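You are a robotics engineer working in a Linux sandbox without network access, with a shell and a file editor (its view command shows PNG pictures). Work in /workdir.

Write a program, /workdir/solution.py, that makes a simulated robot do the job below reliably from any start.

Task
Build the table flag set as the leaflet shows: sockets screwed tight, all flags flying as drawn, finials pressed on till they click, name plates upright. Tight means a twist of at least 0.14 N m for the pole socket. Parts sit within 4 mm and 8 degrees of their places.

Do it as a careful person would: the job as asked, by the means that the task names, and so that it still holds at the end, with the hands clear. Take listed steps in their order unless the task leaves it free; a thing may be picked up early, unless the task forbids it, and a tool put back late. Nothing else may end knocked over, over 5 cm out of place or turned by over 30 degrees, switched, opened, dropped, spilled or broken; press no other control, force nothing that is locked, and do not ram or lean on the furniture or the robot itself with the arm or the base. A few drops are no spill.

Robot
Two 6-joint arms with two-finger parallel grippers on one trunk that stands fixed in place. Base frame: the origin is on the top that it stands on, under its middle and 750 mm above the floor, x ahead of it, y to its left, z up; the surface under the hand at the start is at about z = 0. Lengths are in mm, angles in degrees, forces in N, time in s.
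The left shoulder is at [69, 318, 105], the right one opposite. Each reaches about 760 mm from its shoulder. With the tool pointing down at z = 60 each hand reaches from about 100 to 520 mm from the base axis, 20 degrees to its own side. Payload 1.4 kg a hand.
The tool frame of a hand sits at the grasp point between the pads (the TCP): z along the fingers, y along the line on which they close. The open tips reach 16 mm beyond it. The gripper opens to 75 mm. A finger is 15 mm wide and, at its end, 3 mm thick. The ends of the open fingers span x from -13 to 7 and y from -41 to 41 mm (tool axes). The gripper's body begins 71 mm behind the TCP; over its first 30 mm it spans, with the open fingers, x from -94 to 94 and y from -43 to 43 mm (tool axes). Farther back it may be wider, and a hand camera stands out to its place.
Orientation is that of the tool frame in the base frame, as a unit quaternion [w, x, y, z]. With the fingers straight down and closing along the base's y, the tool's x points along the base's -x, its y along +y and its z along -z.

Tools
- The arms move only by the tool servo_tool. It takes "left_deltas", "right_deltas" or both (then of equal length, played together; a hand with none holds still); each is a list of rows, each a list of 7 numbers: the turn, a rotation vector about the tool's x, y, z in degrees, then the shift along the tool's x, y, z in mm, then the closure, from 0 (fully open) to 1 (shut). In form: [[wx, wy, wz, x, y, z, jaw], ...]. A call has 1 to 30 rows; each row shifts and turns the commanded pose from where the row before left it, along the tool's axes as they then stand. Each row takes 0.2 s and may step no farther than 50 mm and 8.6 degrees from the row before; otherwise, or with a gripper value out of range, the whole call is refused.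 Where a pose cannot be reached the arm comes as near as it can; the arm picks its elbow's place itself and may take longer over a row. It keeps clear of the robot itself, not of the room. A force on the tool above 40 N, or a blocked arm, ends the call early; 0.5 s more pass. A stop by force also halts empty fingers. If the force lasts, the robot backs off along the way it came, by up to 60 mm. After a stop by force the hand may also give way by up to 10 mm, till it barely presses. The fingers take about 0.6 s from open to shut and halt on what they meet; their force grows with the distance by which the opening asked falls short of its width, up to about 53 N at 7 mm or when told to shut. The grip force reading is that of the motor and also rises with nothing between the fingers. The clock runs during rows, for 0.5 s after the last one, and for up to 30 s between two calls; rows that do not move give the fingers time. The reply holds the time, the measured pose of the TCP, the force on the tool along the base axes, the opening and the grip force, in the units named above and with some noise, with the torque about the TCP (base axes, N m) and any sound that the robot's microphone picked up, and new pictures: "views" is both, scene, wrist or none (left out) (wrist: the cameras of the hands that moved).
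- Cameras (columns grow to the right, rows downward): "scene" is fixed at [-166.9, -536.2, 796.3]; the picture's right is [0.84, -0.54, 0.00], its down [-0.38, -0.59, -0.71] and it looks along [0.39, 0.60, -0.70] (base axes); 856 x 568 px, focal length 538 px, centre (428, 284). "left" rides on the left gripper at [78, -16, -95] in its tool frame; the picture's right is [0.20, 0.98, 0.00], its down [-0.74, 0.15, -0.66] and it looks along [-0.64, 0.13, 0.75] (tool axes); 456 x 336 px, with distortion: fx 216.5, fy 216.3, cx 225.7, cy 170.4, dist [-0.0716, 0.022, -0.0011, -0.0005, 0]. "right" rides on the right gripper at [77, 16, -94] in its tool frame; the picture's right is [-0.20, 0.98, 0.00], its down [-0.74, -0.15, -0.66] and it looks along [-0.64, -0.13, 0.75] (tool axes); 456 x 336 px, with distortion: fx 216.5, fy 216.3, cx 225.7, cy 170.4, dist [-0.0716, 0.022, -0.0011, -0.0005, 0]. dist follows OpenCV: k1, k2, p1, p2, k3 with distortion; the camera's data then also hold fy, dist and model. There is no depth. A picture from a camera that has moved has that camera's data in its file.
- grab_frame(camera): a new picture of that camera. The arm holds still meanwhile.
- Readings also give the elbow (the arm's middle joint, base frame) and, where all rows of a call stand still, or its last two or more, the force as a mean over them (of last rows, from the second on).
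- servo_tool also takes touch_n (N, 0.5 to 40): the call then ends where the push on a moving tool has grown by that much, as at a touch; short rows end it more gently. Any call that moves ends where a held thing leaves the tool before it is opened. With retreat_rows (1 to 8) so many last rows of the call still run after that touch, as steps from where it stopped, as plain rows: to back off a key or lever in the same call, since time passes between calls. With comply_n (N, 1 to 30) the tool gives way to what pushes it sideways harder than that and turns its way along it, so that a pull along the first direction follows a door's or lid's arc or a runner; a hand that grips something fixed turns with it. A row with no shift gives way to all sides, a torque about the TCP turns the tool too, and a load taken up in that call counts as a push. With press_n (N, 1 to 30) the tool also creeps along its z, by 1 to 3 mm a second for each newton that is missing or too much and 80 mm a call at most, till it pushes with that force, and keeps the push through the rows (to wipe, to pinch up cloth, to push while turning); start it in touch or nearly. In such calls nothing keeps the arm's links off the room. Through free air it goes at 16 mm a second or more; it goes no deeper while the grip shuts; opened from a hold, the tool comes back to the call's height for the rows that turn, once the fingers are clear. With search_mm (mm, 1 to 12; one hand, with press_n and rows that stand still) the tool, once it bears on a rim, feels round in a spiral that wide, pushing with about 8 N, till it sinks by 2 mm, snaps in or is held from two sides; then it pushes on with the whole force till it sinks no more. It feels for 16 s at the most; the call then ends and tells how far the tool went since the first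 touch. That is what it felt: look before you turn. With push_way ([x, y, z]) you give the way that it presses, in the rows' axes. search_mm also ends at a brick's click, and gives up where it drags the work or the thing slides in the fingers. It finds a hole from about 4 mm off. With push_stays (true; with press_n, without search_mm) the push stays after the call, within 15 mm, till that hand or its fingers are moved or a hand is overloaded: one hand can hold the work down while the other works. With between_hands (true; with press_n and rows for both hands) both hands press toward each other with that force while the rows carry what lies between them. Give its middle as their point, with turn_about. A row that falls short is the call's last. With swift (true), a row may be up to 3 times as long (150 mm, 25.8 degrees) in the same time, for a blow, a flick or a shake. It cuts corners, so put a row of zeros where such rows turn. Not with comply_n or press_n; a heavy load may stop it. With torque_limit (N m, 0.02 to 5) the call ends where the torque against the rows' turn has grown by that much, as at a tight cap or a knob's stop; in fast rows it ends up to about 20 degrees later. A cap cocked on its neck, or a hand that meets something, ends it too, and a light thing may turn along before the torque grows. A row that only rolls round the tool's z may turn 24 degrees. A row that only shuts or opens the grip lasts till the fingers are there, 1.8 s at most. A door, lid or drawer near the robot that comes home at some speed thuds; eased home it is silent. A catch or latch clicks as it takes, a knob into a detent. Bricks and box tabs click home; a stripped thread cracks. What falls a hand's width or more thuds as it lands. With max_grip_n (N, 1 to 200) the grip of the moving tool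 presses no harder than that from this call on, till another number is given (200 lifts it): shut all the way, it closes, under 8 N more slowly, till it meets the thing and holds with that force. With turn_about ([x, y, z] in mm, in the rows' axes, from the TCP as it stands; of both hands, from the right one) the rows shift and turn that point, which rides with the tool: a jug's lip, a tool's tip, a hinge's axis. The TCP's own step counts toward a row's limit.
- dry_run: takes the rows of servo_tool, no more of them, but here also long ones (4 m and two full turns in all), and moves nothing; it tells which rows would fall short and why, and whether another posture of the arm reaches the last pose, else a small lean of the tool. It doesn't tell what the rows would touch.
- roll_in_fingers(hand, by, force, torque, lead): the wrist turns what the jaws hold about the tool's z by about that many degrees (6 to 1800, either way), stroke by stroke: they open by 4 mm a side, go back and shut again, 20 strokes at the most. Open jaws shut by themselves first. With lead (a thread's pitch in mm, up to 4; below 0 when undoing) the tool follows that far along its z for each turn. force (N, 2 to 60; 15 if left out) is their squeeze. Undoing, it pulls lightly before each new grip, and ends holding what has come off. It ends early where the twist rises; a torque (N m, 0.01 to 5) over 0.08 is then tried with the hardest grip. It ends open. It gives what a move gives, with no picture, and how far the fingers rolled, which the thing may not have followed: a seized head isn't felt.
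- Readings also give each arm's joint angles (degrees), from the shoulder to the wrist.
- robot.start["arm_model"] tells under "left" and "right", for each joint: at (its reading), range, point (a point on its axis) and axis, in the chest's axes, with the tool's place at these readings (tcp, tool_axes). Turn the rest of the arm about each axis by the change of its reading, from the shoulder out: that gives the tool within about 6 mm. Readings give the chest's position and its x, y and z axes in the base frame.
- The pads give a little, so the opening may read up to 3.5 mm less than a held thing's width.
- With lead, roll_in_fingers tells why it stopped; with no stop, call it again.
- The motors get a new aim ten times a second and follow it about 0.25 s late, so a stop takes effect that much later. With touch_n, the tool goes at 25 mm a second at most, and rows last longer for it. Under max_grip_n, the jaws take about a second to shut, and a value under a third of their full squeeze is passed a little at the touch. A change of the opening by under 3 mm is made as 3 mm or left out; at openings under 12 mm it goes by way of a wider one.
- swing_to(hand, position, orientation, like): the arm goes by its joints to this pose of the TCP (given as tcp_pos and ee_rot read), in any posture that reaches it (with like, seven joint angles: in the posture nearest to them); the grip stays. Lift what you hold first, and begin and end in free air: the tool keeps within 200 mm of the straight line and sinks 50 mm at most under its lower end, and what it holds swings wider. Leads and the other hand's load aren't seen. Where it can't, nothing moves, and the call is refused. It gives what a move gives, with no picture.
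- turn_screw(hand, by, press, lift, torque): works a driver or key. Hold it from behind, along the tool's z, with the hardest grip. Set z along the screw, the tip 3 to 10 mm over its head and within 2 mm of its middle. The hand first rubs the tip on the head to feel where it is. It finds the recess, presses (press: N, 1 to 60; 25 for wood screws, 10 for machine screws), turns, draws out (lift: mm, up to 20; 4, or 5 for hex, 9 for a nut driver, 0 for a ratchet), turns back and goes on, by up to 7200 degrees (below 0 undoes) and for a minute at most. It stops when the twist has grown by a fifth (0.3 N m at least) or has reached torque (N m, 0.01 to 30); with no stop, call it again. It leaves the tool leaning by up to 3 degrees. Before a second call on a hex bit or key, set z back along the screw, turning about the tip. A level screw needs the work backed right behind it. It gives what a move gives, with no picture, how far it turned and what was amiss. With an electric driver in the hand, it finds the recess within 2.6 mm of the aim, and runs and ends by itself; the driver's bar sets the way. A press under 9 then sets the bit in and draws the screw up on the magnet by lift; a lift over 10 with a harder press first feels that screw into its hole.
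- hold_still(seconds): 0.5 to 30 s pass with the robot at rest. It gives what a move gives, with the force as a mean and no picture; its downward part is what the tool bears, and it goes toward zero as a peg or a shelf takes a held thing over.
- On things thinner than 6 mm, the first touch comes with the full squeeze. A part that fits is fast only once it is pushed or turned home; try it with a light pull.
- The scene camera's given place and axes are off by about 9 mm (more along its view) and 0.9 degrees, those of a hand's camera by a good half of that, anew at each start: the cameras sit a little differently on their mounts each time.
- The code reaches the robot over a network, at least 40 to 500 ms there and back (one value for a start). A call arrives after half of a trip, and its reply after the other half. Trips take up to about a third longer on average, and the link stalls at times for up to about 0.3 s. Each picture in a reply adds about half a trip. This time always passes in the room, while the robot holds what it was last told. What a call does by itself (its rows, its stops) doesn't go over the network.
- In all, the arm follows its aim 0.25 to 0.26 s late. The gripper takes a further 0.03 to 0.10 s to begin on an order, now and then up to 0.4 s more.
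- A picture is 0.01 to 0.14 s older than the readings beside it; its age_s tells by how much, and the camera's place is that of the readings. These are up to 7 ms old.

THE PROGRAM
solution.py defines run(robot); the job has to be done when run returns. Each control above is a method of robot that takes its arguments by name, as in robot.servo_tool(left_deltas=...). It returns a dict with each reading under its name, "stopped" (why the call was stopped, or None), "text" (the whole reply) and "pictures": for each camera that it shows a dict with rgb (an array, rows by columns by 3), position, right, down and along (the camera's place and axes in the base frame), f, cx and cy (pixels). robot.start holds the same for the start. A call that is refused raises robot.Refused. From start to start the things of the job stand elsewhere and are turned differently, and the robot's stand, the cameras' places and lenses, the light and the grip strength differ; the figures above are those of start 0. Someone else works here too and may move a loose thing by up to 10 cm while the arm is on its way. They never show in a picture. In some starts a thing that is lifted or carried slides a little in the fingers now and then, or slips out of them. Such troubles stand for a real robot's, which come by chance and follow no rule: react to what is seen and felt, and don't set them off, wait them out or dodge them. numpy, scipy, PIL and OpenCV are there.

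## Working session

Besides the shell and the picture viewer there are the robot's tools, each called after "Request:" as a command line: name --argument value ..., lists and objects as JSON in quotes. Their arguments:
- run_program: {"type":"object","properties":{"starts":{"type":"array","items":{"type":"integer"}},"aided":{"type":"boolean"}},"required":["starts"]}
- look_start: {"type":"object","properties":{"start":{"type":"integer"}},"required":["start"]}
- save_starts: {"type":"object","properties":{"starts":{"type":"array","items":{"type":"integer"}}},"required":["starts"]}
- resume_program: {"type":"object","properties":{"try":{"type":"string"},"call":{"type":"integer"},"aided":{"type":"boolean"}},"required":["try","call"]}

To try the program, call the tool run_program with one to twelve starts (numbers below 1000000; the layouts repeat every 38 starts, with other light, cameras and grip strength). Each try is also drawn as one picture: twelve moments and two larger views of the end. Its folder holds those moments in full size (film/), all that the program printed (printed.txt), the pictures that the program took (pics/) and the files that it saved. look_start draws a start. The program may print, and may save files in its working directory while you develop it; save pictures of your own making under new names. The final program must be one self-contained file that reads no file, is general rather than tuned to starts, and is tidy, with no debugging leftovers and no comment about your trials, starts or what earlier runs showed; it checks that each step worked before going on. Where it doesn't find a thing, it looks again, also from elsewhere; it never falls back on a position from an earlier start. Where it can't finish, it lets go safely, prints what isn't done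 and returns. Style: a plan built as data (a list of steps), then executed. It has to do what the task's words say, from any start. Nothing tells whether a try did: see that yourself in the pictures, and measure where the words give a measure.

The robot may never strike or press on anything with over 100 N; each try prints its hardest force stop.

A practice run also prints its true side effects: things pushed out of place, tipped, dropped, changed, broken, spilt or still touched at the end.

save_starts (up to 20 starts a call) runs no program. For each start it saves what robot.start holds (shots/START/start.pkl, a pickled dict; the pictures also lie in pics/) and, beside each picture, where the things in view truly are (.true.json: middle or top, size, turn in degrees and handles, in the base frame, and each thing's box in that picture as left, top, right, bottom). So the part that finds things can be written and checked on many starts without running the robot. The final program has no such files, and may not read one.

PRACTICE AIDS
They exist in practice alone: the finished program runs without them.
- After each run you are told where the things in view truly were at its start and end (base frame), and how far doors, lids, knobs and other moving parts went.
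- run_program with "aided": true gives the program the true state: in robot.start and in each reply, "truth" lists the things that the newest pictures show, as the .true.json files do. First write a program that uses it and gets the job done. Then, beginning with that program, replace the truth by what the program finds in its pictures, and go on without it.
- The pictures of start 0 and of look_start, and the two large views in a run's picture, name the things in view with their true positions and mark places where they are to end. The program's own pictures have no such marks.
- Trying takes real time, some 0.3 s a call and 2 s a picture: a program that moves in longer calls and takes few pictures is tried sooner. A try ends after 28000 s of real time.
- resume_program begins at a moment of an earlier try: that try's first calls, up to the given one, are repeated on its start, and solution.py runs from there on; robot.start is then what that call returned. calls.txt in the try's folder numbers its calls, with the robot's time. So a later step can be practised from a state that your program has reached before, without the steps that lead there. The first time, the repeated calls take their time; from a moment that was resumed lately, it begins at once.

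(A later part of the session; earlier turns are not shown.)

```bash
cd /workdir; cat t8.py; ls v | head -80; ls runs; cat runs/011_start7/printed.txt; python -c "
from truth import things
for t in things(7): print(t)
"
```

```text
from lg import *
from mont import mont
ims={'socket':[],'finial':[]}; vals=[]
for run in RUNS:
    V,T,P,B=calibrated(run); vals+=[b.values for b in B]
    for k in ims:
        c=[]
        for t in T:
            if k in t['name']:
                p=np.array(t['centre']); w=sorted([v for v in V if sees(v,p,12)],key=lambda v:length(v.camera[:3,3]-p))
                if w: c.append((length(w[0].camera[:3,3]-p),crop(w[0],p,28 if k=='socket' else 20,170)))
        ims[k]+=[i for _,i in sorted(c,key=lambda a:a[0])[:2]]
print(np.mean(vals,0),np.std(vals,0))
cv2.imwrite('v/a.png',mont(ims['socket']+ims['finial'],8))
B_010_start1.pkl
B_010_start3.pkl
B_011_start12.pkl
B_011_start18.pkl
B_011_start25.pkl
B_011_start34.pkl
B_011_start36.pkl
B_011_start7.pkl
a.png
b.png
c.png
cal_004_start0.pkl
cal_004_start16.pkl
fing.pkl
free_004_start0.pkl
free_004_start16.pkl
mask_left.png
mask_right.png
med_004_start0_left.png
med_004_start0_right.png
med_004_start16_left.png
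med_004_start16_right.png
sc0.png
sc12.png
sc16.png
sc20.png
sc23.png
sc24.png
sc28.png
sc32.png
sc36.png
sc4.png
sc8.png
tr_004_start0.pkl
tr_004_start16.pkl
003_start0
004_start0
004_start16
005_start0
006_start0
007_start0
008_start0
009_start0
010_start1
010_start3
011_start12
011_start18
011_start25
011_start34
011_start36
011_start7
layout 7 /workdir/runs/011_start7
arms calibrated on 404 points, 0.37 pixels off
cpu 9.303563064 clock 131.4
left [2.98 0.55 0.15 1.03 1.87 2.28] [-0.15  0.02 -1.47  0.23 -0.24 -0.05] [0.97 1.06 1.01]
right [ 1.49 -0.15 -1.38 -3.73 -2.05  4.54] [-0.49  0.05 -0.81  0.27 -0.04 -0.15] [1.07 1.13 1.04]
no camera gets to see the place
no camera gets to see the place
[[0.   1.46 1.13 0.69 1.42 0.47]
 [0.   2.77 0.85 0.58 0.55 1.26]
 [0.   4.33 0.75 0.74 0.65 0.82]
 [1.   3.66 0.54 0.95 1.17 0.22]
 [1.   3.7  0.74 1.66 0.73 0.81]
 [1.   3.74 1.75 1.38 1.25 1.83]
 [2.   2.08 1.07 0.85 1.26 1.32]
 [2.   3.75 2.02 0.81 1.83 2.43]
 [2.   6.33 4.86 4.08 1.05 0.45]]
clock 344.8 cpu 11.8659961
{'name': 'flag set base', 'centre': [281.0, -149.0, 17.0], 'size': [330.0, 90.0, 33.0], 'yaw': 178.0, 'tilt': 0, 'foot_top_z': [0.0, 33.0], 'box': [338, 282, 551, 434]}
{'name': 'flag pole', 'centre': [288.0, 165.0, 87.0], 'size': [14.0, 14.0, 158.0], 'yaw': -90.0, 'tilt': 0, 'foot_top_z': [8.0, 166.0], 'box': [204, 365, 232, 459]}
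{'name': 'chinese table flag', 'centre': [446.0, -571.0, 8.0], 'size': [98.0, 15.0, 60.0], 'yaw': 90.0, 'tilt': 91, 'foot_top_z': [0.0, 17.0], 'box': [513, 188, 573, 219]}
{'name': 'flag pole', 'centre': [348.0, 165.0, 87.0], 'size': [14.0, 14.0, 158.0], 'yaw': -90.0, 'tilt': 0, 'foot_top_z': [8.0, 166.0], 'box': [175, 339, 205, 431]}
{'name': 'office flag', 'centre': [92.0, -460.0, 4.0], 'size': [98.0, 15.0, 60.0], 'yaw': 45.0, 'tilt': 90, 'foot_top_z': [-7.0, 16.0], 'box': [684, 298, 726, 331]}
{'name': 'flag pole', 'centre': [408.0, 165.0, 87.0], 'size': [14.0, 14.0, 158.0], 'yaw': -90.0, 'tilt': 0, 'foot_top_z': [8.0, 166.0], 'box': [148, 315, 179, 406]}
{'name': 'german table flag', 'centre': [320.0, -466.0, 37.0], 'size': [98.0, 15.0, 60.0], 'yaw': 66.0, 'tilt': 1, 'foot_top_z': [6.0, 68.0], 'box': [534, 213, 592, 259]}
{'name': 'china name plate', 'centre': [315.0, -578.0, 25.0], 'size': [90.0, 4.0, 34.0], 'yaw': -15.0, 'tilt': 0, 'foot_top_z': [8.0, 42.0], 'box': [589, 200, 627, 237]}
{'name': 'germany name plate', 'centre': [323.0, -544.0, 25.0], 'size': [90.0, 4.0, 34.0], 'yaw': -15.0, 'tilt': 0, 'foot_top_z': [8.0, 42.0], 'box': [572, 205, 610, 242]}
{'name': 'pole socket', 'centre': [243.0, -8.0, 17.0], 'size': [28.0, 28.0, 38.0], 'yaw': -166.0, 'tilt': 121, 'foot_top_z': [-4.0, 39.0], 'box': [356, 393, 391, 428]}
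{'name': 'finial', 'centre': [441.0, 198.0, 17.0], 'size': [17.0, 17.0, 28.0], 'yaw': -19.0, 'tilt': 82, 'foot_top_z': [6.0, 27.0]}
{'name': 'pole socket', 'centre': [348.0, 25.0, 27.0], 'size': [28.0, 28.0, 38.0], 'yaw': -90.0, 'tilt': 0, 'foot_top_z': [8.0, 46.0], 'box': [290, 362, 313, 397]}
{'name': 'finial', 'centre': [228.0, 166.0, 8.0], 'size': [17.0, 17.0, 28.0], 'yaw': -61.0, 'tilt': 106, 'foot_top_z': [-6.0, 22.0], 'box': [254, 496, 272, 517]}
{'name': 'pole socket', 'centre': [441.0, -43.0, 12.0], 'size': [28.0, 28.0, 38.0], 'yaw': -84.0, 'tilt': 101, 'foot_top_z': [-8.0, 33.0], 'box': [289, 323, 319, 345]}
{'name': 'finial', 'centre': [202.0, 60.0, 8.0], 'size': [17.0, 17.0, 28.0], 'yaw': -1.0, 'tilt': 86, 'foot_top_z': [-3.0, 20.0], 'box': [338, 458, 364, 476]}
{'name': 'yellow t-shirt', 'centre': [484.0, 354.0, 50.0], 'corners': [[570.0, 267.0, 74.0], [585.0, 448.0, 18.0], [390.0, 434.0, 9.0], [367.0, 308.0, 13.0]], 'top_z': 145.0, 'own_corners': [[526.0, 449.0, 6.0], [508.0, 420.0, 6.0], [445.0, 451.0, 34.0], [458.0, 449.0, 8.0]], 'lies_open': 0.12, 'neck': [462.0, 296.0, 84.0], 'box': [0, 371, 93, 531]}
```

```bash
cd /workdir; cat > t9.py <<'E'
from lg import *
from mont import mont
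ims=[]
for run in RUNS[:8]:
    L=load(run); V,T,P,B=calibrated(run)
    for (s,m,v),b in zip(L['builds'],B):
        print(run,s,'on',v[:6],v[18:24],untwist(m)[:3]); print('             off',b.values[:6],b.values[18:24],untwist(b.mount)[:3])
    V0=[unpack(d) for d in L['views']]
    print(np.abs(np.array([offset(a.camera,b.camera) for a,b in zip(V0[28:],V[28:])])).max(0))
E
python t9.py
```

```text
010_start1 1 on [-1.42 -0.11 -0.4  -3.73 -0.58 -0.51] [-0.1   0.38  0.03  0.05 -0.06 -0.  ] [  86.09  -17.5  -103.25]
             off [-1.38 -0.16 -0.45 -3.82 -0.44 -0.46] [-0.14  0.1   0.11 -0.    0.19 -0.  ] [  86.1   -17.49 -103.27]
010_start1 -1 on [-0.69  0.45  0.4  -1.    1.65  2.66] [ 0.1  -0.38 -0.03 -0.07  0.06 -0.  ] [  75.04   19.93 -101.79]
             off [-0.85  0.34 -0.18 -0.86  1.5   2.15] [ 0.08 -0.1  -0.11 -0.05 -0.2  -0.  ] [ 70.6   20.98 -95.45]
[1.36 1.97 2.89 0.33 0.33 0.2 ]
010_start3 1 on [ 1.11  0.01 -0.42  2.6  -2.24 -0.03] [ 0.1   0.38 -0.05  0.06  0.18  0.  ] [ 69.65 -12.77 -86.82]
             off [ 1.17 -0.03 -0.39  2.62 -2.18  0.04] [ 0.08  0.28 -0.16  0.12  0.18  0.  ] [ 69.65 -12.77 -86.83]
010_start3 -1 on [ 1.11  0.53 -0.79 -1.61 -2.47 -1.65] [-0.1  -0.38  0.05 -0.04 -0.18  0.  ] [ 84.16  15.35 -95.16]
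             off [ 1.1   0.61 -1.12 -1.59 -2.55 -1.47] [-0.14 -0.3   0.16 -0.04 -0.2   0.  ] [ 84.16  15.36 -95.16]
[0.35 0.52 0.94 0.08 0.14 0.09]
011_start7 1 on [2.98 0.55 0.15 1.03 1.87 2.28] [ 0.17  1.84  0.39  0.11 -0.43  0.  ] [ 76.06 -19.82 -99.47]
             off [3.03 0.53 0.21 1.   1.87 2.26] [ 0.17  1.71  0.41  0.11 -0.42  0.  ] [ 76.07 -19.82 -99.48]
011_start7 -1 on [ 1.49 -0.15 -1.38 -3.73 -2.05  4.54] [-0.24 -1.84 -0.38 -0.29  0.41  0.  ] [ 76.32  16.02 -89.19]
             off [ 1.48 -0.1  -1.44 -3.7  -2.06  4.5 ] [-0.24 -1.71 -0.4  -0.3   0.4   0.  ] [ 76.33  16.01 -89.21]
[0.26 0.36 0.24 0.04 0.04 0.06]
011_start12 1 on [ 0.46  0.19 -0.43  1.68 -0.64  2.29] [ 0.02  0.06 -0.11  0.03 -0.08  0.  ] [ 75.3  -13.64 -94.27]
             off [ 0.45  0.17 -0.34  1.62 -0.65  2.35] [ 0.02  0.1  -0.01  0.03 -0.06  0.  ] [ 75.29 -13.63 -94.25]
011_start12 -1 on [ 0.46 -0.21  0.38 -0.79 -0.85  1.97] [-0.06 -0.06  0.11  0.02  0.07  0.  ] [ 72.65  14.89 -87.56]
             off [ 0.46 -0.21  0.47 -0.8  -0.85  1.95] [-0.06 -0.1   0.01 -0.02  0.05  0.  ] [ 72.64  14.88 -87.54]
[0.3  0.33 0.41 0.06 0.07 0.03]
011_start18 1 on [-0.99  0.12  0.02  1.19 -0.39  2.82] [-0.13 -0.29  0.64 -0.22  0.18 -0.  ] [ 70.93 -20.77 -92.51]
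             off [-1.01 -0.01  0.25  1.13 -0.41  2.84] [-0.13 -0.29  0.74 -0.21  0.21 -0.  ] [ 70.94 -20.76 -92.53]
011_start18 -1 on [-1.28  0.27  0.52  3.4  -1.5  -0.07] [ 0.08  0.29 -0.64 -0.09 -0.19 -0.  ] [ 72.96  16.73 -84.02]
             off [-1.25  0.27  0.58  3.43 -1.49  0.01] [ 0.09  0.29 -0.74 -0.15 -0.22 -0.  ] [ 72.95  16.67 -83.95]
[0.63 0.34 0.48 0.09 0.09 0.04]
011_start25 1 on [ 0.28  0.34 -0.57  0.08  0.86 -0.36] [-0.03  0.69  0.06  0.05 -0.    0.  ] [ 73.48 -16.49 -84.32]
             off [ 0.26  0.36 -0.66  0.15  0.86 -0.4 ] [-0.03  0.87  0.17  0.04  0.    0.  ] [ 73.48 -16.5  -84.33]
011_start25 -1 on [-0.38  0.37  0.02  0.19 -1.25  0.57] [-0.02 -0.7  -0.05 -0.08 -0.01 -0.  ] [  81.74   17.62 -100.08]
             off [-0.37  0.47 -0.14  0.24 -1.25  0.74] [-0.02 -0.88 -0.17 -0.12 -0.01 -0.  ] [  81.74   17.62 -100.09]
[0.68 0.55 0.8  0.05 0.08 0.03]
011_start34 1 on [ 1.53  0.02 -0.67  3.25  1.74 -0.32] [ 0.07  4.63 -0.66  0.34  0.16  0.  ] [ 75.98 -17.28 -90.94]
             off [ 1.56 -0.02 -0.52  3.2   1.74 -0.31] [ 0.07  4.57 -0.66  0.35  0.14  0.  ] [ 75.99 -17.27 -90.93]
011_start34 -1 on [ 0.29  0.68 -0.39 -0.33 -3.63  2.11] [-0.11 -4.63  0.66 -0.03 -0.17  0.  ] [ 74.78  14.87 -90.72]
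             off [ 0.32  0.71 -0.38 -0.36 -3.62  2.08] [-0.11 -4.57  0.66 -0.03 -0.15  0.  ] [ 74.79  14.87 -90.72]
[0.44 0.23 0.31 0.03 0.03 0.03]
011_start36 1 on [-1.49 -0.36 -1.03 -2.   -1.09  0.15] [-0.14 -1.58  0.46  0.    0.06 -0.  ] [ 70.74 -14.36 -91.15]
             off [-1.49 -0.31 -1.07 -1.94 -1.08  0.17] [-0.14 -1.62  0.44 -0.    0.02 -0.  ] [ 70.74 -14.39 -91.17]
011_start36 -1 on [-1.15  0.22 -0.87  1.39  0.05 -2.75] [ 0.1   1.58 -0.46 -0.22 -0.07 -0.  ] [ 81.19  13.6  -94.75]
             off [-1.15  0.19 -0.84  1.39  0.04 -2.75] [ 0.1   1.61 -0.44 -0.21 -0.02 -0.  ] [ 81.18  13.61 -94.75]
[0.27 0.17 0.38 0.07 0.06 0.02]
```

```bash
cd /workdir; cat > t9.py <<'E'
from lg import *
from mont import mont
from shapefit import draw
run='011_start34'
V,T,P,B=calibrated(run); L=load(run)
r=L['calls'][5][2]
for h in SIDES: print(links(shift(60,300*SIDES[h]),rd(r,h))[6,:3,3],r[h+'_tcp_pos'],r['chest position'],r['chest axes'])
ims=[]
for v in V[28:36:2]+V[40:44:2]:
    im=np.clip(v.rgb*v.gains,0,255).astype(np.uint8)[...,::-1].copy()
    for t in T:
        l=carry(inverse(v.camera),[t['centre']])[0]
        if l[2]>30: cv2.drawMarker(im,tuple(int(a) for a in np.round(to_pixels(l))),(0,255,0),cv2.MARKER_CROSS,7)
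    ims.append(cv2.rotate(im,cv2.ROTATE_180)[30:-30,40:-40])
cv2.imwrite('v/a.png',mont(ims,3))
E
python t9.py
```

```text
[166.08 397.27 228.76] [166.3, 397.2, 229.0] [-0.1, 0.1, 105.1] [[1.0, 0.0, 0.0], [0.0, 1.0, 0.0], [0.0, 0.0, 1.0]]
[ 270.97 -426.58  334.61] [271.2, -426.5, 334.6] [-0.1, 0.1, 105.1] [[1.0, 0.0, 0.0], [0.0, 1.0, 0.0], [0.0, 0.0, 1.0]]
```

View /workdir/v/a.png

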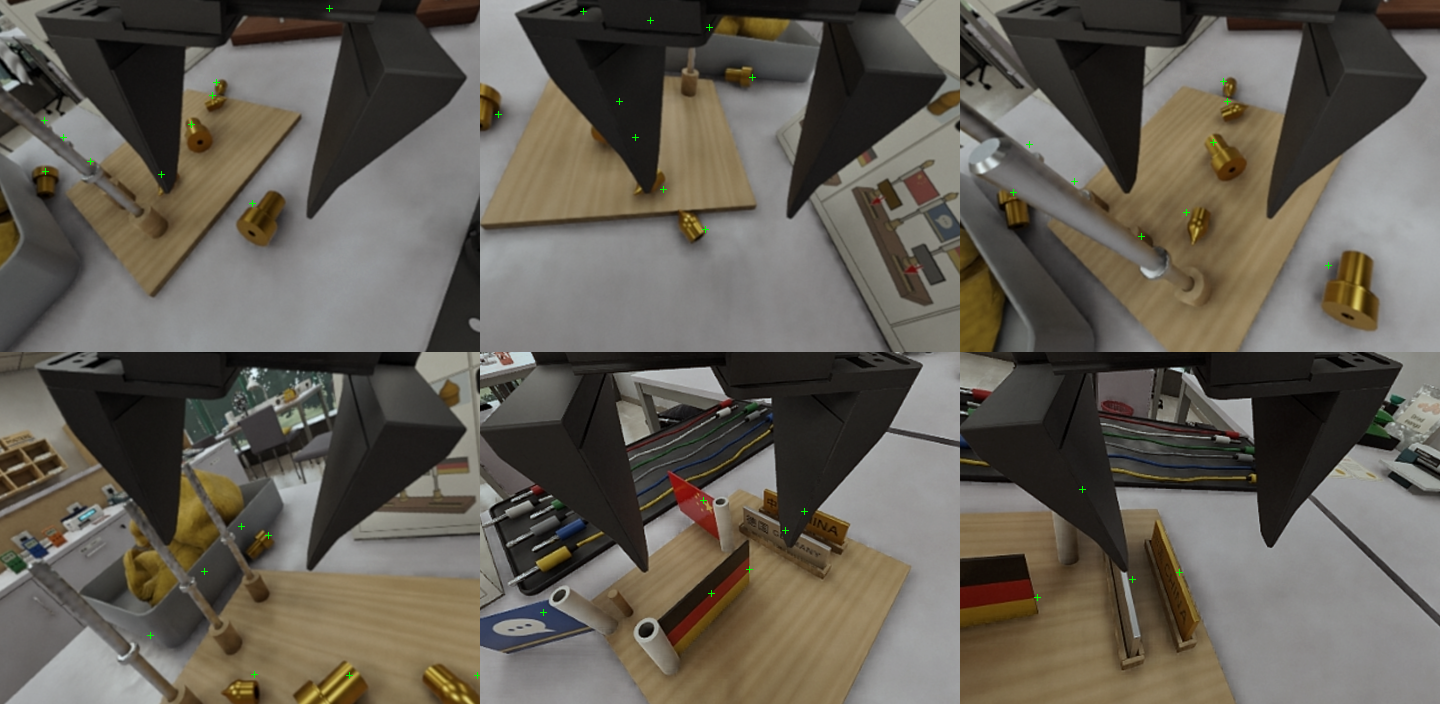

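```bash
cd /workdir; cat > t9.py <<'E'
from lg import *
from mont import mont
H=[]
for run in RUNS:
    V,T,P,B=calibrated(run)
    for side in (1,-1):
        px=[]
        for v in V:
            if v.side!=side: continue
            m=np.zeros(v.real.shape,np.uint8)
            for t in T:
                if 'size' in t and length(v.camera[:3,3]-t['centre'])<330 and 'pole'!=t['name'][-4:]:
                    r=min(max(t['size'])/2+5,50); v.paint(m,box((-r,r),(-r,r),(-10,10)),shift(*t['centre']))
            px.append((v.rgb*v.gains)[(m>0)&v.open_area(3)])
        px=np.concatenate(px)+1; px=px[px.max(1)>45]; s=px.sum(1)
        h=np.histogram2d(px[:,2]/s,px[:,1]/s,(160,160),((0,.6),(0,.6)))[0]
        im=cv2.applyColorMap((np.log1p(h)/np.log1p(h.max())*255).astype(np.uint8),cv2.COLORMAP_INFERNO)
        im=cv2.resize(im,(240,240),interpolation=cv2.INTER_NEAREST)
        for k in range(1,6): im[k*40,::4]=200; im[::4,k*40]=200
        H.append(im)
cv2.imwrite('v/a.png',mont(H[:15],5))
E
python t9.py
```

```text
(no output)
```

View /workdir/v/a.png

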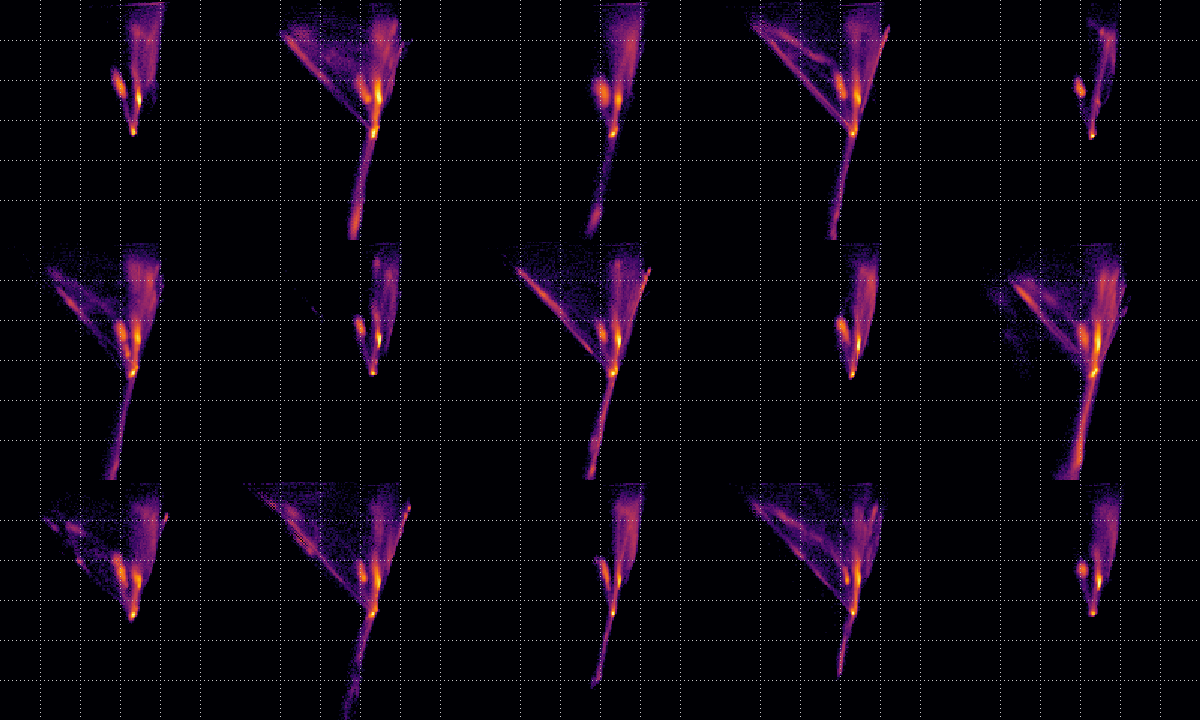

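```bash
cd /workdir; cat > src/c_colours.py <<'E'


# ---------------------------------------------------------------- colours

def ramp(value, none, full):
    return np.clip((value - none) / (full - none), 0, 1)


# For each material: its shares of green and blue, and its brightest channel where the table's is 150.
# Each range is given as (too low, low enough, high enough, too high).
ANY = (-2, -1, 998, 999)
COLOURS = {
    "grip": (ANY, (0.2, 0.26, 0.42, 0.48), (-2, -1, 60, 95)),
    "black": (ANY, (0.15, 0.21, 0.4, 0.46), (-2, -1, 50, 75)),
    "brass": ((0.285, 0.315, 0.42, 0.45), (-2, -1, 0.165, 0.215), (15, 30, 998, 999)),
    "wood": ((0.318, 0.333, 0.362, 0.378), (0.18, 0.21, 0.275, 0.305), (45, 75, 998, 999)),
    "mahogany": ((0.25, 0.275, 0.312, 0.328), (0.13, 0.17, 0.26, 0.295), (20, 35, 125, 160)),
    "red": ((-2, -1, 0.225, 0.27), (-2, -1, 0.25, 0.29), (25, 45, 998, 999)),
    "blue": ((0.22, 0.25, 0.34, 0.37), (0.38, 0.44, 998, 999), (25, 45, 998, 999)),
    "pale": ((0.305, 0.322, 0.35, 0.365), (0.265, 0.3, 0.36, 0.39), (55, 85, 998, 999)),
}


def likeness(rgb, colour):
    """How well balanced RGB values go with a material, from 0 to 1."""
    red, green, blue = (rgb[..., k] + 1 for k in range(3))
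    total, result = red + green + blue, 1
    for value, (none, low, high, over) in zip((green / total, blue / total, np.maximum(np.maximum(red, green), blue)), COLOURS[colour]):
        result = result * ramp(value, none, low) * ramp(value, over, high)
    return result
E
python - <<'E'
import re
s=open('/workdir/src/d_vision.py').read()
s=s.replace("""    for colour in set(colours) & set(COLOURS):
        rows = colours == colour
        share = COLOURS[colour](profile[rows] * view.gains)
        inside, outside = np.maximum(share[:, :-12], share[:, 3:-9]), (share[:, 12:] + share[:, 10:-2]) / 2
        strength[rows] *= (0.12 + 0.88 * inside) * (1 - 0.8 * outside)""","""    for colour in set(colours) & set(COLOURS):
        rows = colours == colour
        share = likeness(profile[rows] * view.gains, colour)
        inside, outside = np.maximum(share[:, :-12], share[:, 3:-9]), (share[:, 12:] + share[:, 10:-2]) / 2
        strength[rows] *= (0.12 + 0.88 * inside) * (1 - (0 if colour == "pale" else 0.8) * outside)""")
s=s.replace("""        self.camera, self.covers, self.gains = np.eye(4), [], np.ones(3, np.float32)
""","""        self.camera, self.covers, self.gains, self.maps = np.eye(4), [], np.ones(3, np.float32), {}

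    def map(self, colour=None):
        \"\"\"Per pixel, 1 for the colour and -1 for another, and 0 where the room doesn't show; with no colour, 1 where it shows.\"\"\"
        if colour not in self.maps:
            values = self.open_area(2) if colour is None else (2 * likeness(self.rgb * self.gains, colour) - 1) * self.map()
            self.maps[colour] = np.float16(values)
        return np.float32(self.maps[colour])

    def pixels(self, points):
        local = carry(inverse(self.camera), points)
        return np.where(local[..., 2:] > 25, to_pixels(local), -9)

    def shows(self, point, blockers=()):
        pixel = self.pixels([point])
        ray = carry(inverse(self.camera), [point])
        return sample(self.map(), pixel[None])[0, 0] > 0.5 and self.depth(to_rays(pixel), blockers)[0] > ray[0, 2]
""")
open('/workdir/src/d_vision.py','w').write(s)
s=open('/workdir/src/f_arm.py').read()
s=s.replace("""np.float32(self.gains)
        return view""","""np.float32(self.gains)
        view.maps = {}
        return view""")
open('/workdir/src/f_arm.py','w').write(s)
s=open('/workdir/lg.py').read()
s=s.replace("v.real=REAL;","v.real=REAL; v.maps={};")
open('/workdir/lg.py','w').write(s)
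E
cat > t9.py <<'E'
from lg import *
from mont import mont
ims=[]
for run in RUNS[:8]:
    V,T,P,B=calibrated(run)
    gx,gy=np.meshgrid(np.arange(20,620,3),np.arange(-720,720,3),indexing='xy')
    pts=np.dstack([gx,gy,gx*0+10]).astype(float); acc=0; n=1e-6
    for v in V[:28]:
        px=v.pixels(pts); w=sample(v.map(),px)*(250/length(pts-v.camera[:3,3]))**5; acc=acc+sample(v.rgb,px)*v.gains*w[...,None]; n=n+w
    ims.append(np.ascontiguousarray(np.clip(acc/n[...,None],0,255).astype(np.uint8)[::-1,:,::-1]))
cv2.imwrite('v/a.png',mont(ims,8))
E
python t9.py
```

```text
(no output)
```

View /workdir/v/a.png

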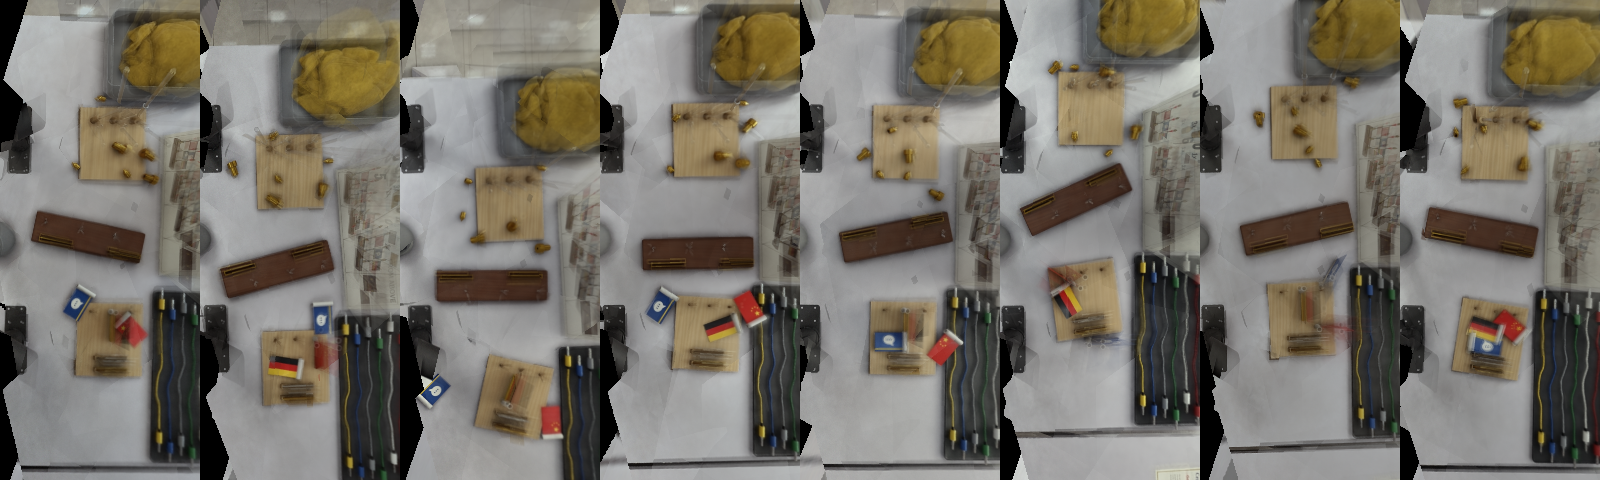

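```bash
cd /workdir; cat > src/h_parts.py <<'E'


# ---------------------------------------------------------------- the set's parts
# A part's frame sits at the middle of its foot, z up. The base's x runs to the right as the leaflet shows it.

class Kind:
    """A sort of thing: its pieces, the colours that give it away, and the ways it may rest, as (roll, pitch)."""

    def __init__(self, name, solids, colours, rests=((0, 0),)):
        self.name, self.solids, self.colours = name, solids, colours
        self.corners = np.concatenate([solid.corners for solid in solids])
        self.middle, self.size = (self.corners.min(0) + self.corners.max(0)) / 2, np.ptp(self.corners, axis=0)
        self.rests = np.array([turn(X, roll) @ turn(Y, pitch) @ shift(*-self.middle) for roll, pitch in rests])
        self.rests[:, 2, 3] -= carry(self.rests, self.corners)[..., 2].min(1)
        self.skin = {}
        for solid in solids:
            if solid.colour in colours:
                points, normals = solid.skin(70)
                bare = np.all([other is solid or other.distance(points + 0.3 * unit(normals)) > 0 for other in solids], 0)
                self.skin[solid.colour] = np.concatenate([self.skin.get(solid.colour, np.zeros((0, 6))), np.hstack([points, normals])[bare]])


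BASE_TOP, STUD_TOP, BOARD_TOP = 20.0, 30.0, 8.0
STUDS = ((-138, 17), (-35, 17), (70, 17))
SLOTS = ((-104, -30), (104, -30))
BASE = Kind("base", [box((-165, 165), (-45, 45), (0, BASE_TOP), "mahogany")]
            + [lathe([(BASE_TOP, 3), (STUD_TOP, 3)], "steel", at) for at in STUDS]
            + [box((x - 50, x + 50), (y - 7, y + 7), (BASE_TOP, 30), "brass") for x, y in SLOTS], ("mahogany", "brass"))
BOARD = Kind("board", [box((-100, 100), (-110, 110), (0, BOARD_TOP), "wood")], ("wood",))
SOCKET = Kind("socket", [lathe([(0, 14), (14, 14)], "brass"), lathe([(14, 9), (38, 9)], "brass")], ("brass",), ((0, 0), (0, 101), (0, 90), (0, 180)))
FINIAL = Kind("finial", [lathe([(0, 6.5), (11, 6.5)], "brass"), lathe([(9, 6), (12, 8.2), (15, 8.5), (18, 7.3), (28, 0.3)], "brass")],
              ("brass",), ((0, 0), (0, 86), (0, 106)))
POLE = Kind("pole", [lathe([(0, 4), (158, 4)], "steel"), lathe([(72, 7), (76, 7)], "steel")], ())


def flag(name, *stripes):
    cloth = [box((7, 90.5), (-0.6, 0.6), heights, colour) for heights, colour in stripes]
    return Kind(name, [lathe([(0, 7.5), (60, 7.5)], "pale")] + cloth, [colour for _, colour in stripes] + ["pale"], ((0, 0), (90, 0), (-90, 0)))


FLAGS = (flag("Chinese flag", ((2, 58), "red")), flag("office flag", ((10, 58), "blue"), ((2, 10), "brass")),
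         flag("German flag", ((20.7, 39.3), "red"), ((2, 20.7), "brass"), ((39.3, 58), "black")))
PLATES = (Kind("China plate", [box((-45, 45), (-2, 2), (0, 34), "brass")], ("brass",)),
          Kind("Germany plate", [box((-45, 45), (-2, 2), (0, 34), "pale")], ("pale",)))
E
cat > src/h_search.py <<'E'


# ---------------------------------------------------------------- finding things

def best_views(views, point, count, blockers=()):
    """The nearest of the views that show a point."""
    nearest = sorted(views, key=lambda view: length(view.camera[:3, 3] - point))
    return list(itertools.islice((view for view in nearest if view.shows(point, blockers)), count))


def colour_spots(views, colour, height, width, low, high):
    """The places at that height, best first, where the views agree on a patch of the colour about that wide."""
    step = max(2.5, width / 8)
    points = np.dstack(np.broadcast_arrays(*np.meshgrid(np.arange(low[0], high[0], step), np.arange(low[1], high[1], step)), float(height)))
    votes, voters = 0, 1e-3
    for view in views:
        pixels, weight = view.pixels(points), (200 / (length(points - view.camera[:3, 3]) + 50)) ** 3
        votes, voters = votes + weight * sample(view.map(colour), pixels), voters + weight * sample(view.map(), pixels)
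    share = cv2.GaussianBlur(np.float32((votes / voters + 1) / 2 * (voters > 0.03)), (0, 0), width / step / 3.5)
    peaks = (share >= cv2.dilate(share, np.ones((int(width / step) | 1,) * 2, np.uint8))) & (share > 0.3)
    return points[peaks][np.argsort(-share[peaks])]


def agreement(kind, poses, views):
    """For each pose, how well (-1 to 1) the views show the kind's colours where its surface would be."""
    total, weights = 0, 1e-9
    for view in views:
        to_camera, votes, voters, whole = inverse(view.camera) @ poses, 0, 0, 1e-9
        for colour, skin in kind.skin.items():
            local = carry(to_camera, skin[:, :3])
            facing = np.maximum(-(skin[:, 3:] @ np.swapaxes(to_camera[:, :3, :3], 1, 2) * local).sum(-1), 0) / length(local)
            pixels = np.where(local[..., 2:] > 25, to_pixels(local), -9)
            votes = votes + (facing * sample(view.map(colour), pixels)).sum(1)
            voters, whole = voters + (facing * sample(view.map(), pixels)).sum(1), whole + facing.sum(1)
        total, weights = total + np.maximum(votes, -0.4 * voters) / whole, weights + 0.15 + 0.85 * voters / whole
    return total / weights


def match_colours(kind, spot, views, rng, floors=(0, BOARD_TOP)):
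    """The poses near a spot that go best with the colours in the views, with their agreement."""
    reach = kind.size.max()
    steps = np.linspace(-0.3, 0.3, 3 if reach < 50 else 5) * min(reach, 120)
    x, y, z, yaw, rest = grid(steps, steps, floors, np.arange(0, 360, 20 if reach < 150 else 8), range(len(kind.rests)))
    poses = shift(spot[0] + x, spot[1] + y, z) @ turn(Z, yaw) @ kind.rests[rest]
    scores = agreement(kind, poses, views[:4])
    groups = rest * 2 + (yaw >= 180)
    firsts = [np.flatnonzero(groups == group)[scores[groups == group].argmax()] for group in set(groups)]
    poses = poses[sorted(firsts, key=lambda k: -scores[k])[:4]] @ shift(*kind.middle)
    tilts = 0.0 if len(kind.rests) == 1 else 0.6
    for scale in np.geomspace(1, 0.08, 12):
        spread = np.r_[np.array([1, 1, tilts]) * min(reach / 7, 12), np.array([tilts, tilts, 1]) * min(12, 900 / reach)]
        moves = rng.normal(size=(len(poses), 40, 6)) * (rng.random((len(poses), 40, 6)) < 0.5) * spread * scale
        moves[:, 0] = 0
        tried = nudge(poses[:, None], moves)
        tried[..., 2, 3] -= np.minimum(carry(tried, kind.corners - kind.middle)[..., 2].min(-1) + 1, 0)
        scores = agreement(kind, tried.reshape(-1, 4, 4) @ shift(*-kind.middle), views).reshape(len(poses), -1)
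        poses, scores = tried[np.arange(len(poses)), scores.argmax(1)], scores.max(1)
    return [(scores[k], poses[k] @ shift(*-kind.middle)) for k in np.argsort(-scores)]
E
python - <<'E'
s=open('/workdir/src/b_shapes.py').read()
s=s.replace("""    def balls(self):
        \"\"\"Spheres""","""    def skin(self, count):
        \"\"\"Points spread over the piece's surface, and their outward normals, each as long as the area it stands for.\"\"\"
        hull, order = ConvexHull(self.corners), np.arange(count)
        a, b, c = self.corners[hull.simplices].transpose(1, 0, 2)
        areas = np.cumsum(length(np.cross(b - a, c - a))) / 2
        face = np.searchsorted(areas, (order + 0.5) / count * areas[-1])
        out, across = np.sqrt(order * 0.7549 % 1)[:, None], (order * 0.5698 % 1)[:, None]
        points = a[face] + out * (b[face] - a[face] + across * (c[face] - b[face]))
        return points, hull.equations[face, :3] * areas[-1] / count

    def balls(self):
        \"\"\"Spheres""")
open('/workdir/src/b_shapes.py','w').write(s)
E
cat > t9.py <<'E'
from lg import *
import time
rng=np.random.default_rng(0); out={}
for run in RUNS[:8]:
    V,T,P,B=calibrated(run); S_=V[:28]; t0=time.process_time(); print(run); found=[]
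    def near(p,key):
        c=[t for t in T if key in t['name']]
        if not c: return ''
        t=min(c,key=lambda t:length(p-t['centre'])); return f"{p-t['centre']} tilt {t['tilt']} yaw {t['yaw']}"
    sp=colour_spots(S_,'mahogany',20,90,(100,-400),(520,400))[0]
    sc,p=match_colours(BASE,sp,best_views(S_,sp,8),rng,(0,))[0]; print(' base %.2f'%sc,heading(p).round(),near(carry(p,[BASE.middle])[0],'base')); found.append(('base',p))
    base=Thing('b',BASE.solids,p)
    for sp in colour_spots(S_,'wood',8,180,(100,-700),(520,700))[:2]:
        sc,p=match_colours(BOARD,sp,best_views(S_,sp,8),rng,(0,))[0]; print(' board %.2f'%sc,p[:3,3],heading(p).round()); found.append(('board',p))
    for sp in colour_spots(S_,'brass',14,16,(60,-150),(560,700)):
        if base.distance([sp])[0]<5: continue
        vs=best_views(S_,sp,6)
        r=[(match_colours(k,sp,vs,rng)[0],k) for k in (SOCKET,FINIAL)]
        (sc,p),k=r[0] if r[0][0][0]>.5 else r[1]
        e=near(carry(p,[k.middle])[0],k.name)
        if length(min([np.subtract(t['centre'],sp) for t in T if t.get('size',[0])[0] in(17,28)],key=length))<30:
            print('  %.2f %.2f'%(r[0][0][0],r[1][0][0]),k.name,sp,lean(p).round(),e); found.append((k.name,p))
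        elif sc>.45: print('  x',sp[:2],round(sc,2),end='')
    print(' cpu',time.process_time()-t0); out[run]=found
pickle.dump(out,open('v/found.pkl','wb'))
E
python t9.py 2>&1 | cut -c1-200 | head -90
```

```text
Traceback (most recent call last):
  File "/workdir/t9.py", line 1, in <module>
    from lg import *
  File "/workdir/lg.py", line 2, in <module>
    from S import *
  File "/workdir/S.py", line 979, in <module>
    BASE = Kind("base", [box((-165, 165), (-45, 45), (0, BASE_TOP), "mahogany")]
  File "/workdir/S.py", line 972, in __init__
    bare = np.all([other is solid or other.distance(points + 0.3 * unit(normals)) > 0 for other in solids], 0)
ValueError: setting an array element with a sequence. The requested array has an inhomogeneous shape after 1 dimensions. The detected shape was (6,) + inhomogeneous part.
```

```bash
cd /workdir; sed -i 's/bare = np.all(\[other is solid or other.distance(points + 0.3 \* unit(normals)) > 0 for other in solids\], 0)/bare = np.all([other.distance(points + 0.3 * unit(normals)) > 0 for other in solids], 0)/' src/h_parts.py; python t9.py 2>&1 | cut -c1-200 | head -100
```

```text
010_start1
Traceback (most recent call last):
  File "/workdir/t9.py", line 11, in <module>
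    sc,p=match_colours(BASE,sp,best_views(S_,sp,8),rng,(0,))[0]; print(' base %.2f'%sc,heading(p).round(),near(carry(p,[BASE.middle])[0],'base')); found.append(('base',p))
         ~~~~~~~~~~~~~^^^^^^^^^^^^^^^^^^^^^^^^^^^^^^^^^^^^^^
  File "/workdir/S.py", line 1051, in match_colours
    tried = nudge(poses[:, None], moves)
  File "/workdir/S.py", line 67, in nudge
    step = twist(vector)
  File "/workdir/S.py", line 48, in twist
    return pose(Rotation.from_rotvec(vector[..., 3:], degrees=True).as_matrix(), vector[..., :3])
                ~~~~~~~~~~~~~~~~~~~~^^^^^^^^^^^^^^^^^^^^^^^^^^^^^^^
  File "scipy/spatial/transform/_rotation.pyx", line 1280, in scipy.spatial.transform._rotation.Rotation.from_rotvec
ValueError: Expected `rot_vec` to have shape (3,) or (N, 3), got (2, 40, 3)
```

```bash
cd /workdir; python - <<'E'
s=open('/workdir/src/a_geometry.py').read()
s=s.replace("""    return pose(Rotation.from_rotvec(vector[..., 3:], degrees=True).as_matrix(), vector[..., :3])""","""    turns = Rotation.from_rotvec(vector[..., 3:].reshape(-1, 3), degrees=True).as_matrix()
    return pose(turns.reshape(vector.shape[:-1] + (3, 3)), vector[..., :3])""")
open('/workdir/src/a_geometry.py','w').write(s)
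E
python t9.py 2>&1 | cut -c1-200 | head -100
```

```text
010_start1
 base 0.67 -13.0 [18.35 -8.34 -2.  ] tilt 0 yaw -11.0
 board 0.89 [359.73 293.01   0.  ] -3.0
 board 0.46 [ 268.4  -317.74    0.  ] 106.0
  x [557.5 560. ] 1.0  x [537.5 610. ] 0.98  x [532.5 592.5] 1.0  x [492.5 555. ] 0.98  x [475. 610.] 0.98  x [417.5 607.5] 0.96  x [432.5 565. ] 1.0  x [462.5 570. ] 0.98  x [442.5 622.5] 0.96  x [46
  x [407.5 552.5] 0.98  x [422.5 525. ] 1.0  x [412.5 567.5] 0.99  x [512.5 562.5] 0.99  0.64 0.93 socket [382.5 267.5  14. ] 23.0 [ 15.65 -13.27   1.96] tilt 101 yaw 97.0
  0.50 0.88 finial [475.  177.5  14. ] 6.0 [ 93.25 -29.73  -2.42] tilt 86 yaw -125.0
  x [487.5 477.5] 0.98  -0.11 0.70 finial [397.5 195.   14. ] 16.0 [ 14.75 -12.9   -1.74] tilt 86 yaw -125.0
  -0.27 0.21 finial [322.5 422.5  14. ] 2.0 [16.04 -6.92  5.24] tilt 106 yaw -62.0
  -0.16 0.34 finial [247.5 217.5  14. ] 82.0 [15.65 -6.57 -0.57] tilt 87 yaw 34.0
 cpu 11.545092992
010_start3
 base 0.67 -167.0 [ 9.39 11.59 -2.  ] tilt 0 yaw -167.0
 board 0.90 [285.44 200.43   0.  ] 177.0
 board 0.49 [ 305.18 -382.83    0.  ] -2.0
  x [480.  492.5] 1.0  x [530.  547.5] 0.99  x [445. 505.] 0.99  x [407.5 480. ] 0.99  x [510.  547.5] 0.98  x [355.  497.5] 1.0  x [352.5 517.5] 0.99  x [475.  557.5] 0.95  x [397.5 535. ] 0.97  x [3
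  0.63 0.93 socket [242.5 115.   14. ] 2.0 [-3.39  5.84 -0.05] tilt 101 yaw -162.0
  x [522.5 505. ] 0.9  0.55 0.82 socket [382.5 155.   14. ] 18.0 [-8.28 18.9   3.72] tilt 101 yaw -155.0
  x [557.5 487.5] 0.96  x [427.5 557.5] 0.94  -0.02 0.69 finial [252.5 180.   14. ] 6.0 [-5.86  6.89  2.97] tilt 86 yaw -120.0
  -0.23 0.35 finial [237.5 310.   14. ] 14.0 [-11.17   8.11   1.9 ] tilt 85 yaw 123.0
  -0.18 0.23 finial [402.5 232.5  14. ] 66.0 [-11.52  12.41   2.76] tilt 86 yaw -87.0
  x [470.  607.5] 0.74 cpu 9.583434748
011_start7
 base 0.72 180.0 [-0.38  8.49 -2.  ] tilt 0 yaw 178.0
 board 0.90 [340.31 105.9    0.  ] -177.0
 board 0.69 [ 366.71 -475.32    0.  ] -14.0
  x [515.  387.5] 1.0  x [542.5 437.5] 1.0  x [557.5 430. ] 1.0  x [457.5 392.5] 1.0  x [420.  382.5] 1.0  0.78 1.00 socket [352.5  37.5  14. ] 8.0 [ 4.11 13.54 -3.44] tilt 0 yaw -90.0
  x [410. 345.] 1.0  0.52 0.99 socket [437.5 -27.5  14. ] 158.0 [-4.49 13.16  8.04] tilt 101 yaw -84.0
  x [470. 450.] 0.93  0.56 0.97 socket [257.5   2.5  14. ] 107.0 [ 6.03  9.13 -3.68] tilt 121 yaw -166.0
  x [397.5 425. ] 0.99  x [557.5 345. ] 1.0  x [410. 450.] 0.99  x [427.5 437.5] 0.99  x [390. 375.] 0.99  -0.33 0.23 finial [222.5 172.5  14. ] 22.0 [-3.6   5.58  6.4 ] tilt 106 yaw -61.0
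  -0.16 0.43 finial [440.  212.5  14. ] 122.0 [ 1.91 17.1  -6.94] tilt 82 yaw -19.0
  -0.32 0.28 finial [205.  70.  14.] 1.0 [5.37 9.88 5.14] tilt 86 yaw -1.0
 cpu 8.34578071
011_start12
 base 0.79 1.0 [ 8.62  5.92 -2.  ] tilt 0 yaw 1.0
 board 0.85 [347.15 294.01   0.  ] -176.0
 board 0.66 [ 321.17 -279.31    0.  ] 1.0
  x [542.5 615. ] 1.0  x [557.5 597.5] 1.0  x [465.  612.5] 0.99  x [510. 635.] 0.99  x [400.  612.5] 1.0  x [435.  622.5] 1.0  x [432.5 590. ] 1.0  x [395. 585.] 1.0  0.67 1.00 socket [442.5 227.5  1
  x [497.5 560. ] 1.0  x [472.5 555. ] 1.0  x [412.5 640. ] 0.99  x [480.  657.5] 0.96  x [390. 555.] 1.0  0.59 0.98 socket [377.5 247.5  14. ] 14.0 [-16.85   2.5    0.82] tilt 101 yaw -49.0
  x [527.5 522.5] 1.0  0.13 0.73 finial [467.5 347.5  14. ] 31.0 [  5.05 -56.27   6.38] tilt 86 yaw 95.0
  x [540. 495.] 1.0  -0.09 0.55 finial [245. 365.  14.] 87.0 [-11.37  -0.74  -2.09] tilt 83 yaw -69.0
  -0.09 0.48 finial [230. 210.  14.] 120.0 [-4.75  0.83 -0.65] tilt 106 yaw -141.0
  x [545.  697.5] 0.99  -0.32 0.05 finial [445.  407.5  14. ] 9.0 [-16.03   5.82   5.87] tilt 86 yaw 95.0
  -0.12 -0.08 finial [275. 365.  14.] 6.0 [22.49  5.16 -0.26] tilt 83 yaw -69.0
 cpu 11.017371171
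011_start18
 base 0.60 -168.0 [-18.82  -3.85  -2.  ] tilt 0 yaw -168.0
 board 0.86 [328.53 290.81   0.  ] 174.0
 board 0.31 [ 339.04 -290.26    0.  ] -2.0
  x [545. 590.] 1.0  x [467.5 572.5] 0.98  x [510. 605.] 1.0  x [427.5 572.5] 0.98  x [460.  592.5] 0.97  x [430.  552.5] 1.0  x [425. 595.] 0.99  x [430.  617.5] 0.97  x [447.5 612.5] 0.96  x [400.  
  0.44 0.97 finial [432.5 130.   14. ] 9.0 [ 82.01 -65.77  -2.12] tilt 84 yaw 178.0
  x [397.5 577.5] 0.99  0.64 0.97 socket [337.5 257.5  14. ] 94.0 [-8.01 -3.69 -8.2 ] tilt 90 yaw -177.0
  x [557.5 492.5] 1.0  -0.23 0.50 finial [255. 195.  14.] 14.0 [-14.09   2.64  -1.85] tilt 86 yaw 56.0
  -0.25 0.51 finial [292.5 327.5  14. ] 12.0 [-12.66  -4.6    0.04] tilt 86 yaw 129.0
  -0.19 0.50 finial [337.5 190.   14. ] 14.0 [-11.52  -3.53  -1.52] tilt 84 yaw 178.0
  x [537.5 665. ] 0.98  x [527.5 697.5] 0.77 cpu 9.519645593999996
011_start25
 base 0.73 -157.0 [-12.52  -2.92  -2.  ] tilt 0 yaw -155.0
 board 0.90 [293.15 396.62   0.  ] -3.0
 board 0.62 [ 274.07 -182.29    0.  ] 8.0
  x [455.  692.5] 1.0  x [412.5 685. ] 1.0  x [537.5 677.5] 1.0  x [510. 645.] 1.0  x [420. 640.] 1.0  x [397.5 645. ] 1.0  x [330. 660.] 0.97  x [342.5 697.5] 0.98  0.42 0.93 finial [187.5 520.   14.
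  0.35 0.94 finial [422.5 327.5  14. ] 121.0 [75.26 66.03 -1.62] tilt 85 yaw -37.0
  x [497.5 595. ] 0.99  x [345. 600.] 0.76  x [380.  697.5] 1.0  0.39 0.73 finial [327.5 500.   14. ] 118.0 [ 87.6  -19.47   2.96] tilt 86 yaw 90.0
  x [327.5 620. ] 0.74  -0.02 0.65 finial [240.  307.5  14. ] 86.0 [-3.47 -0.14 -4.32] tilt 86 yaw 87.0
  x [442.5 -85. ] 0.8  -0.22 0.42 finial [242.5 515.   14. ] 13.0 [-0.94 -3.44  6.14] tilt 86 yaw 90.0
  x [ 222.5 -150. ] 0.76  -0.25 0.37 finial [342.5 260.   14. ] 8.0 [-8.54 -2.28  4.74] tilt 85 yaw -37.0
  x [557.5 592.5] 1.0 cpu 9.808731209000001
011_start34
 base 0.49 12.0 [ 9.42 12.   -2.  ] tilt 0 yaw 12.0
 board 0.88 [340.12 350.83   0.  ] -1.0
 board 0.65 [ 311.02 -235.11    0.  ] 8.0
  x [522.5 667.5] 1.0  x [557.5 665. ] 1.0  x [455. 680.] 0.99  x [452.5 660. ] 1.0  x [495.  697.5] 1.0  x [425. 685.] 0.99  x [480.  672.5] 1.0  x [447.5 625. ] 1.0  x [420.  647.5] 1.0  0.80 0.98 s
  x [382.5 672.5] 0.99  x [390.  617.5] 1.0  x [470. 550.] 0.99  0.52 0.91 socket [197.5 370.   14. ] 106.0 [-14.85  14.98   0.86] tilt 101 yaw 152.0
  x [512.5 572.5] 1.0  x [557.5 575. ] 1.0  -0.04 0.66 finial [300.  382.5  14. ] 10.0 [-13.03   2.24  -0.66] tilt 86 yaw 7.0
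  -0.06 0.74 finial [345.  267.5  14. ] 115.0 [-9.5  11.05 -2.94] tilt 86 yaw -27.0
  x [ 490. -125.] 0.82  0.11 0.45 finial [477.5 467.5  14. ] 107.0 [167.67  93.02  -8.61] tilt 86 yaw 7.0
  -0.21 0.35 finial [370.  227.5  14. ] 9.0 [-11.42   4.36   5.87] tilt 86 yaw -137.0
 cpu 10.797355857999996
011_start36
 base 0.63 -11.0 [16.52 -4.48 -2.  ] tilt 0 yaw -10.0
 board 0.87 [307.88 296.84   0.  ] -11.0
 board 0.09 [ 288.95 -291.24    0.  ] -90.0
  x [505.  592.5] 1.0  x [532.5 590. ] 1.0  x [422.5 582.5] 1.0  x [425.  592.5] 1.0  x [385.  592.5] 0.98  x [475.  617.5] 1.0  x [392.5 622.5] 0.97  x [420. 625.] 0.97  x [470. 600.] 1.0  x [355.  5
  0.74 0.94 socket [385.  222.5  14. ] 99.0 [ 5.66 -6.58 -2.71] tilt 101 yaw 132.0
  x [365. 575.] 0.99  x [362.5 610. ] 0.97  0.36 0.83 finial [422.5 337.5  14. ] 20.0 [163.44   3.85   2.48] tilt 86 yaw 179.0
  x [557.5 630. ] 1.0  -0.11 0.70 finial [215.  207.5  14. ] 5.0 [ 8.   -0.02  3.91] tilt 86 yaw 119.0
  -0.07 0.52 finial [267.5 332.5  14. ] 125.0 [ 7.12 -0.1  -0.15] tilt 86 yaw 179.0
  -0.12 0.22 finial [187.5 317.5  14. ] 65.0 [ 8.06 -8.73  2.94] tilt 106 yaw 175.0
  -0.03 0.28 finial [245. 355.  14.] 107.0 [ 4.08 13.84 -8.26] tilt 86 yaw 179.0
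 cpu 9.583796217
```

```bash
cd /workdir; cat > t10.py <<'E'
from lg import *
from shapefit import draw
from mont import mont
F=pickle.load(open('v/found.pkl','rb')); ims=[]
for run,idx in (('011_start7',(3,4,6)),('010_start1',(3,5))):
    V,T,P,B=calibrated(run)
    for i in idx:
        n,p=F[run][i]; k={'socket':SOCKET,'finial':FINIAL}[n]; c=carry(p,[k.middle])[0]
        vs=best_views(V[:28],c,6); print(n,[(v.side,round(length(v.camera[:3,3]-c))) for v in vs])
        for v in vs:
            ims.append(draw(v,[(k.solids,p)],110,'auto',pad=8))
            w=copy.copy(v); w.rgb=np.dstack([((v.map('brass')+1)*127).astype(np.uint8)]*3); ims.append(draw(w,[(k.solids,p)],110,'auto',pad=8))
        ims+=[np.zeros((110,110,3),np.uint8)]*(12-2*len(vs))
cv2.imwrite('v/a.png',mont([i if i is not None else np.zeros((110,110,3),np.uint8) for i in ims],12))
E
python t10.py
```

```text
socket [(1, 376), (1, 380), (-1, 382), (1, 386), (1, 391), (-1, 393)]
socket [(1, 275), (-1, 390), (1, 393), (-1, 398), (1, 424), (-1, 429)]
finial [(-1, 344), (1, 377), (1, 397), (1, 481), (-1, 496), (-1, 535)]
socket [(1, 382), (1, 437), (1, 444), (-1, 452), (-1, 470), (1, 471)]
finial [(-1, 323), (1, 385), (-1, 396), (1, 399), (1, 448), (-1, 459)]
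```

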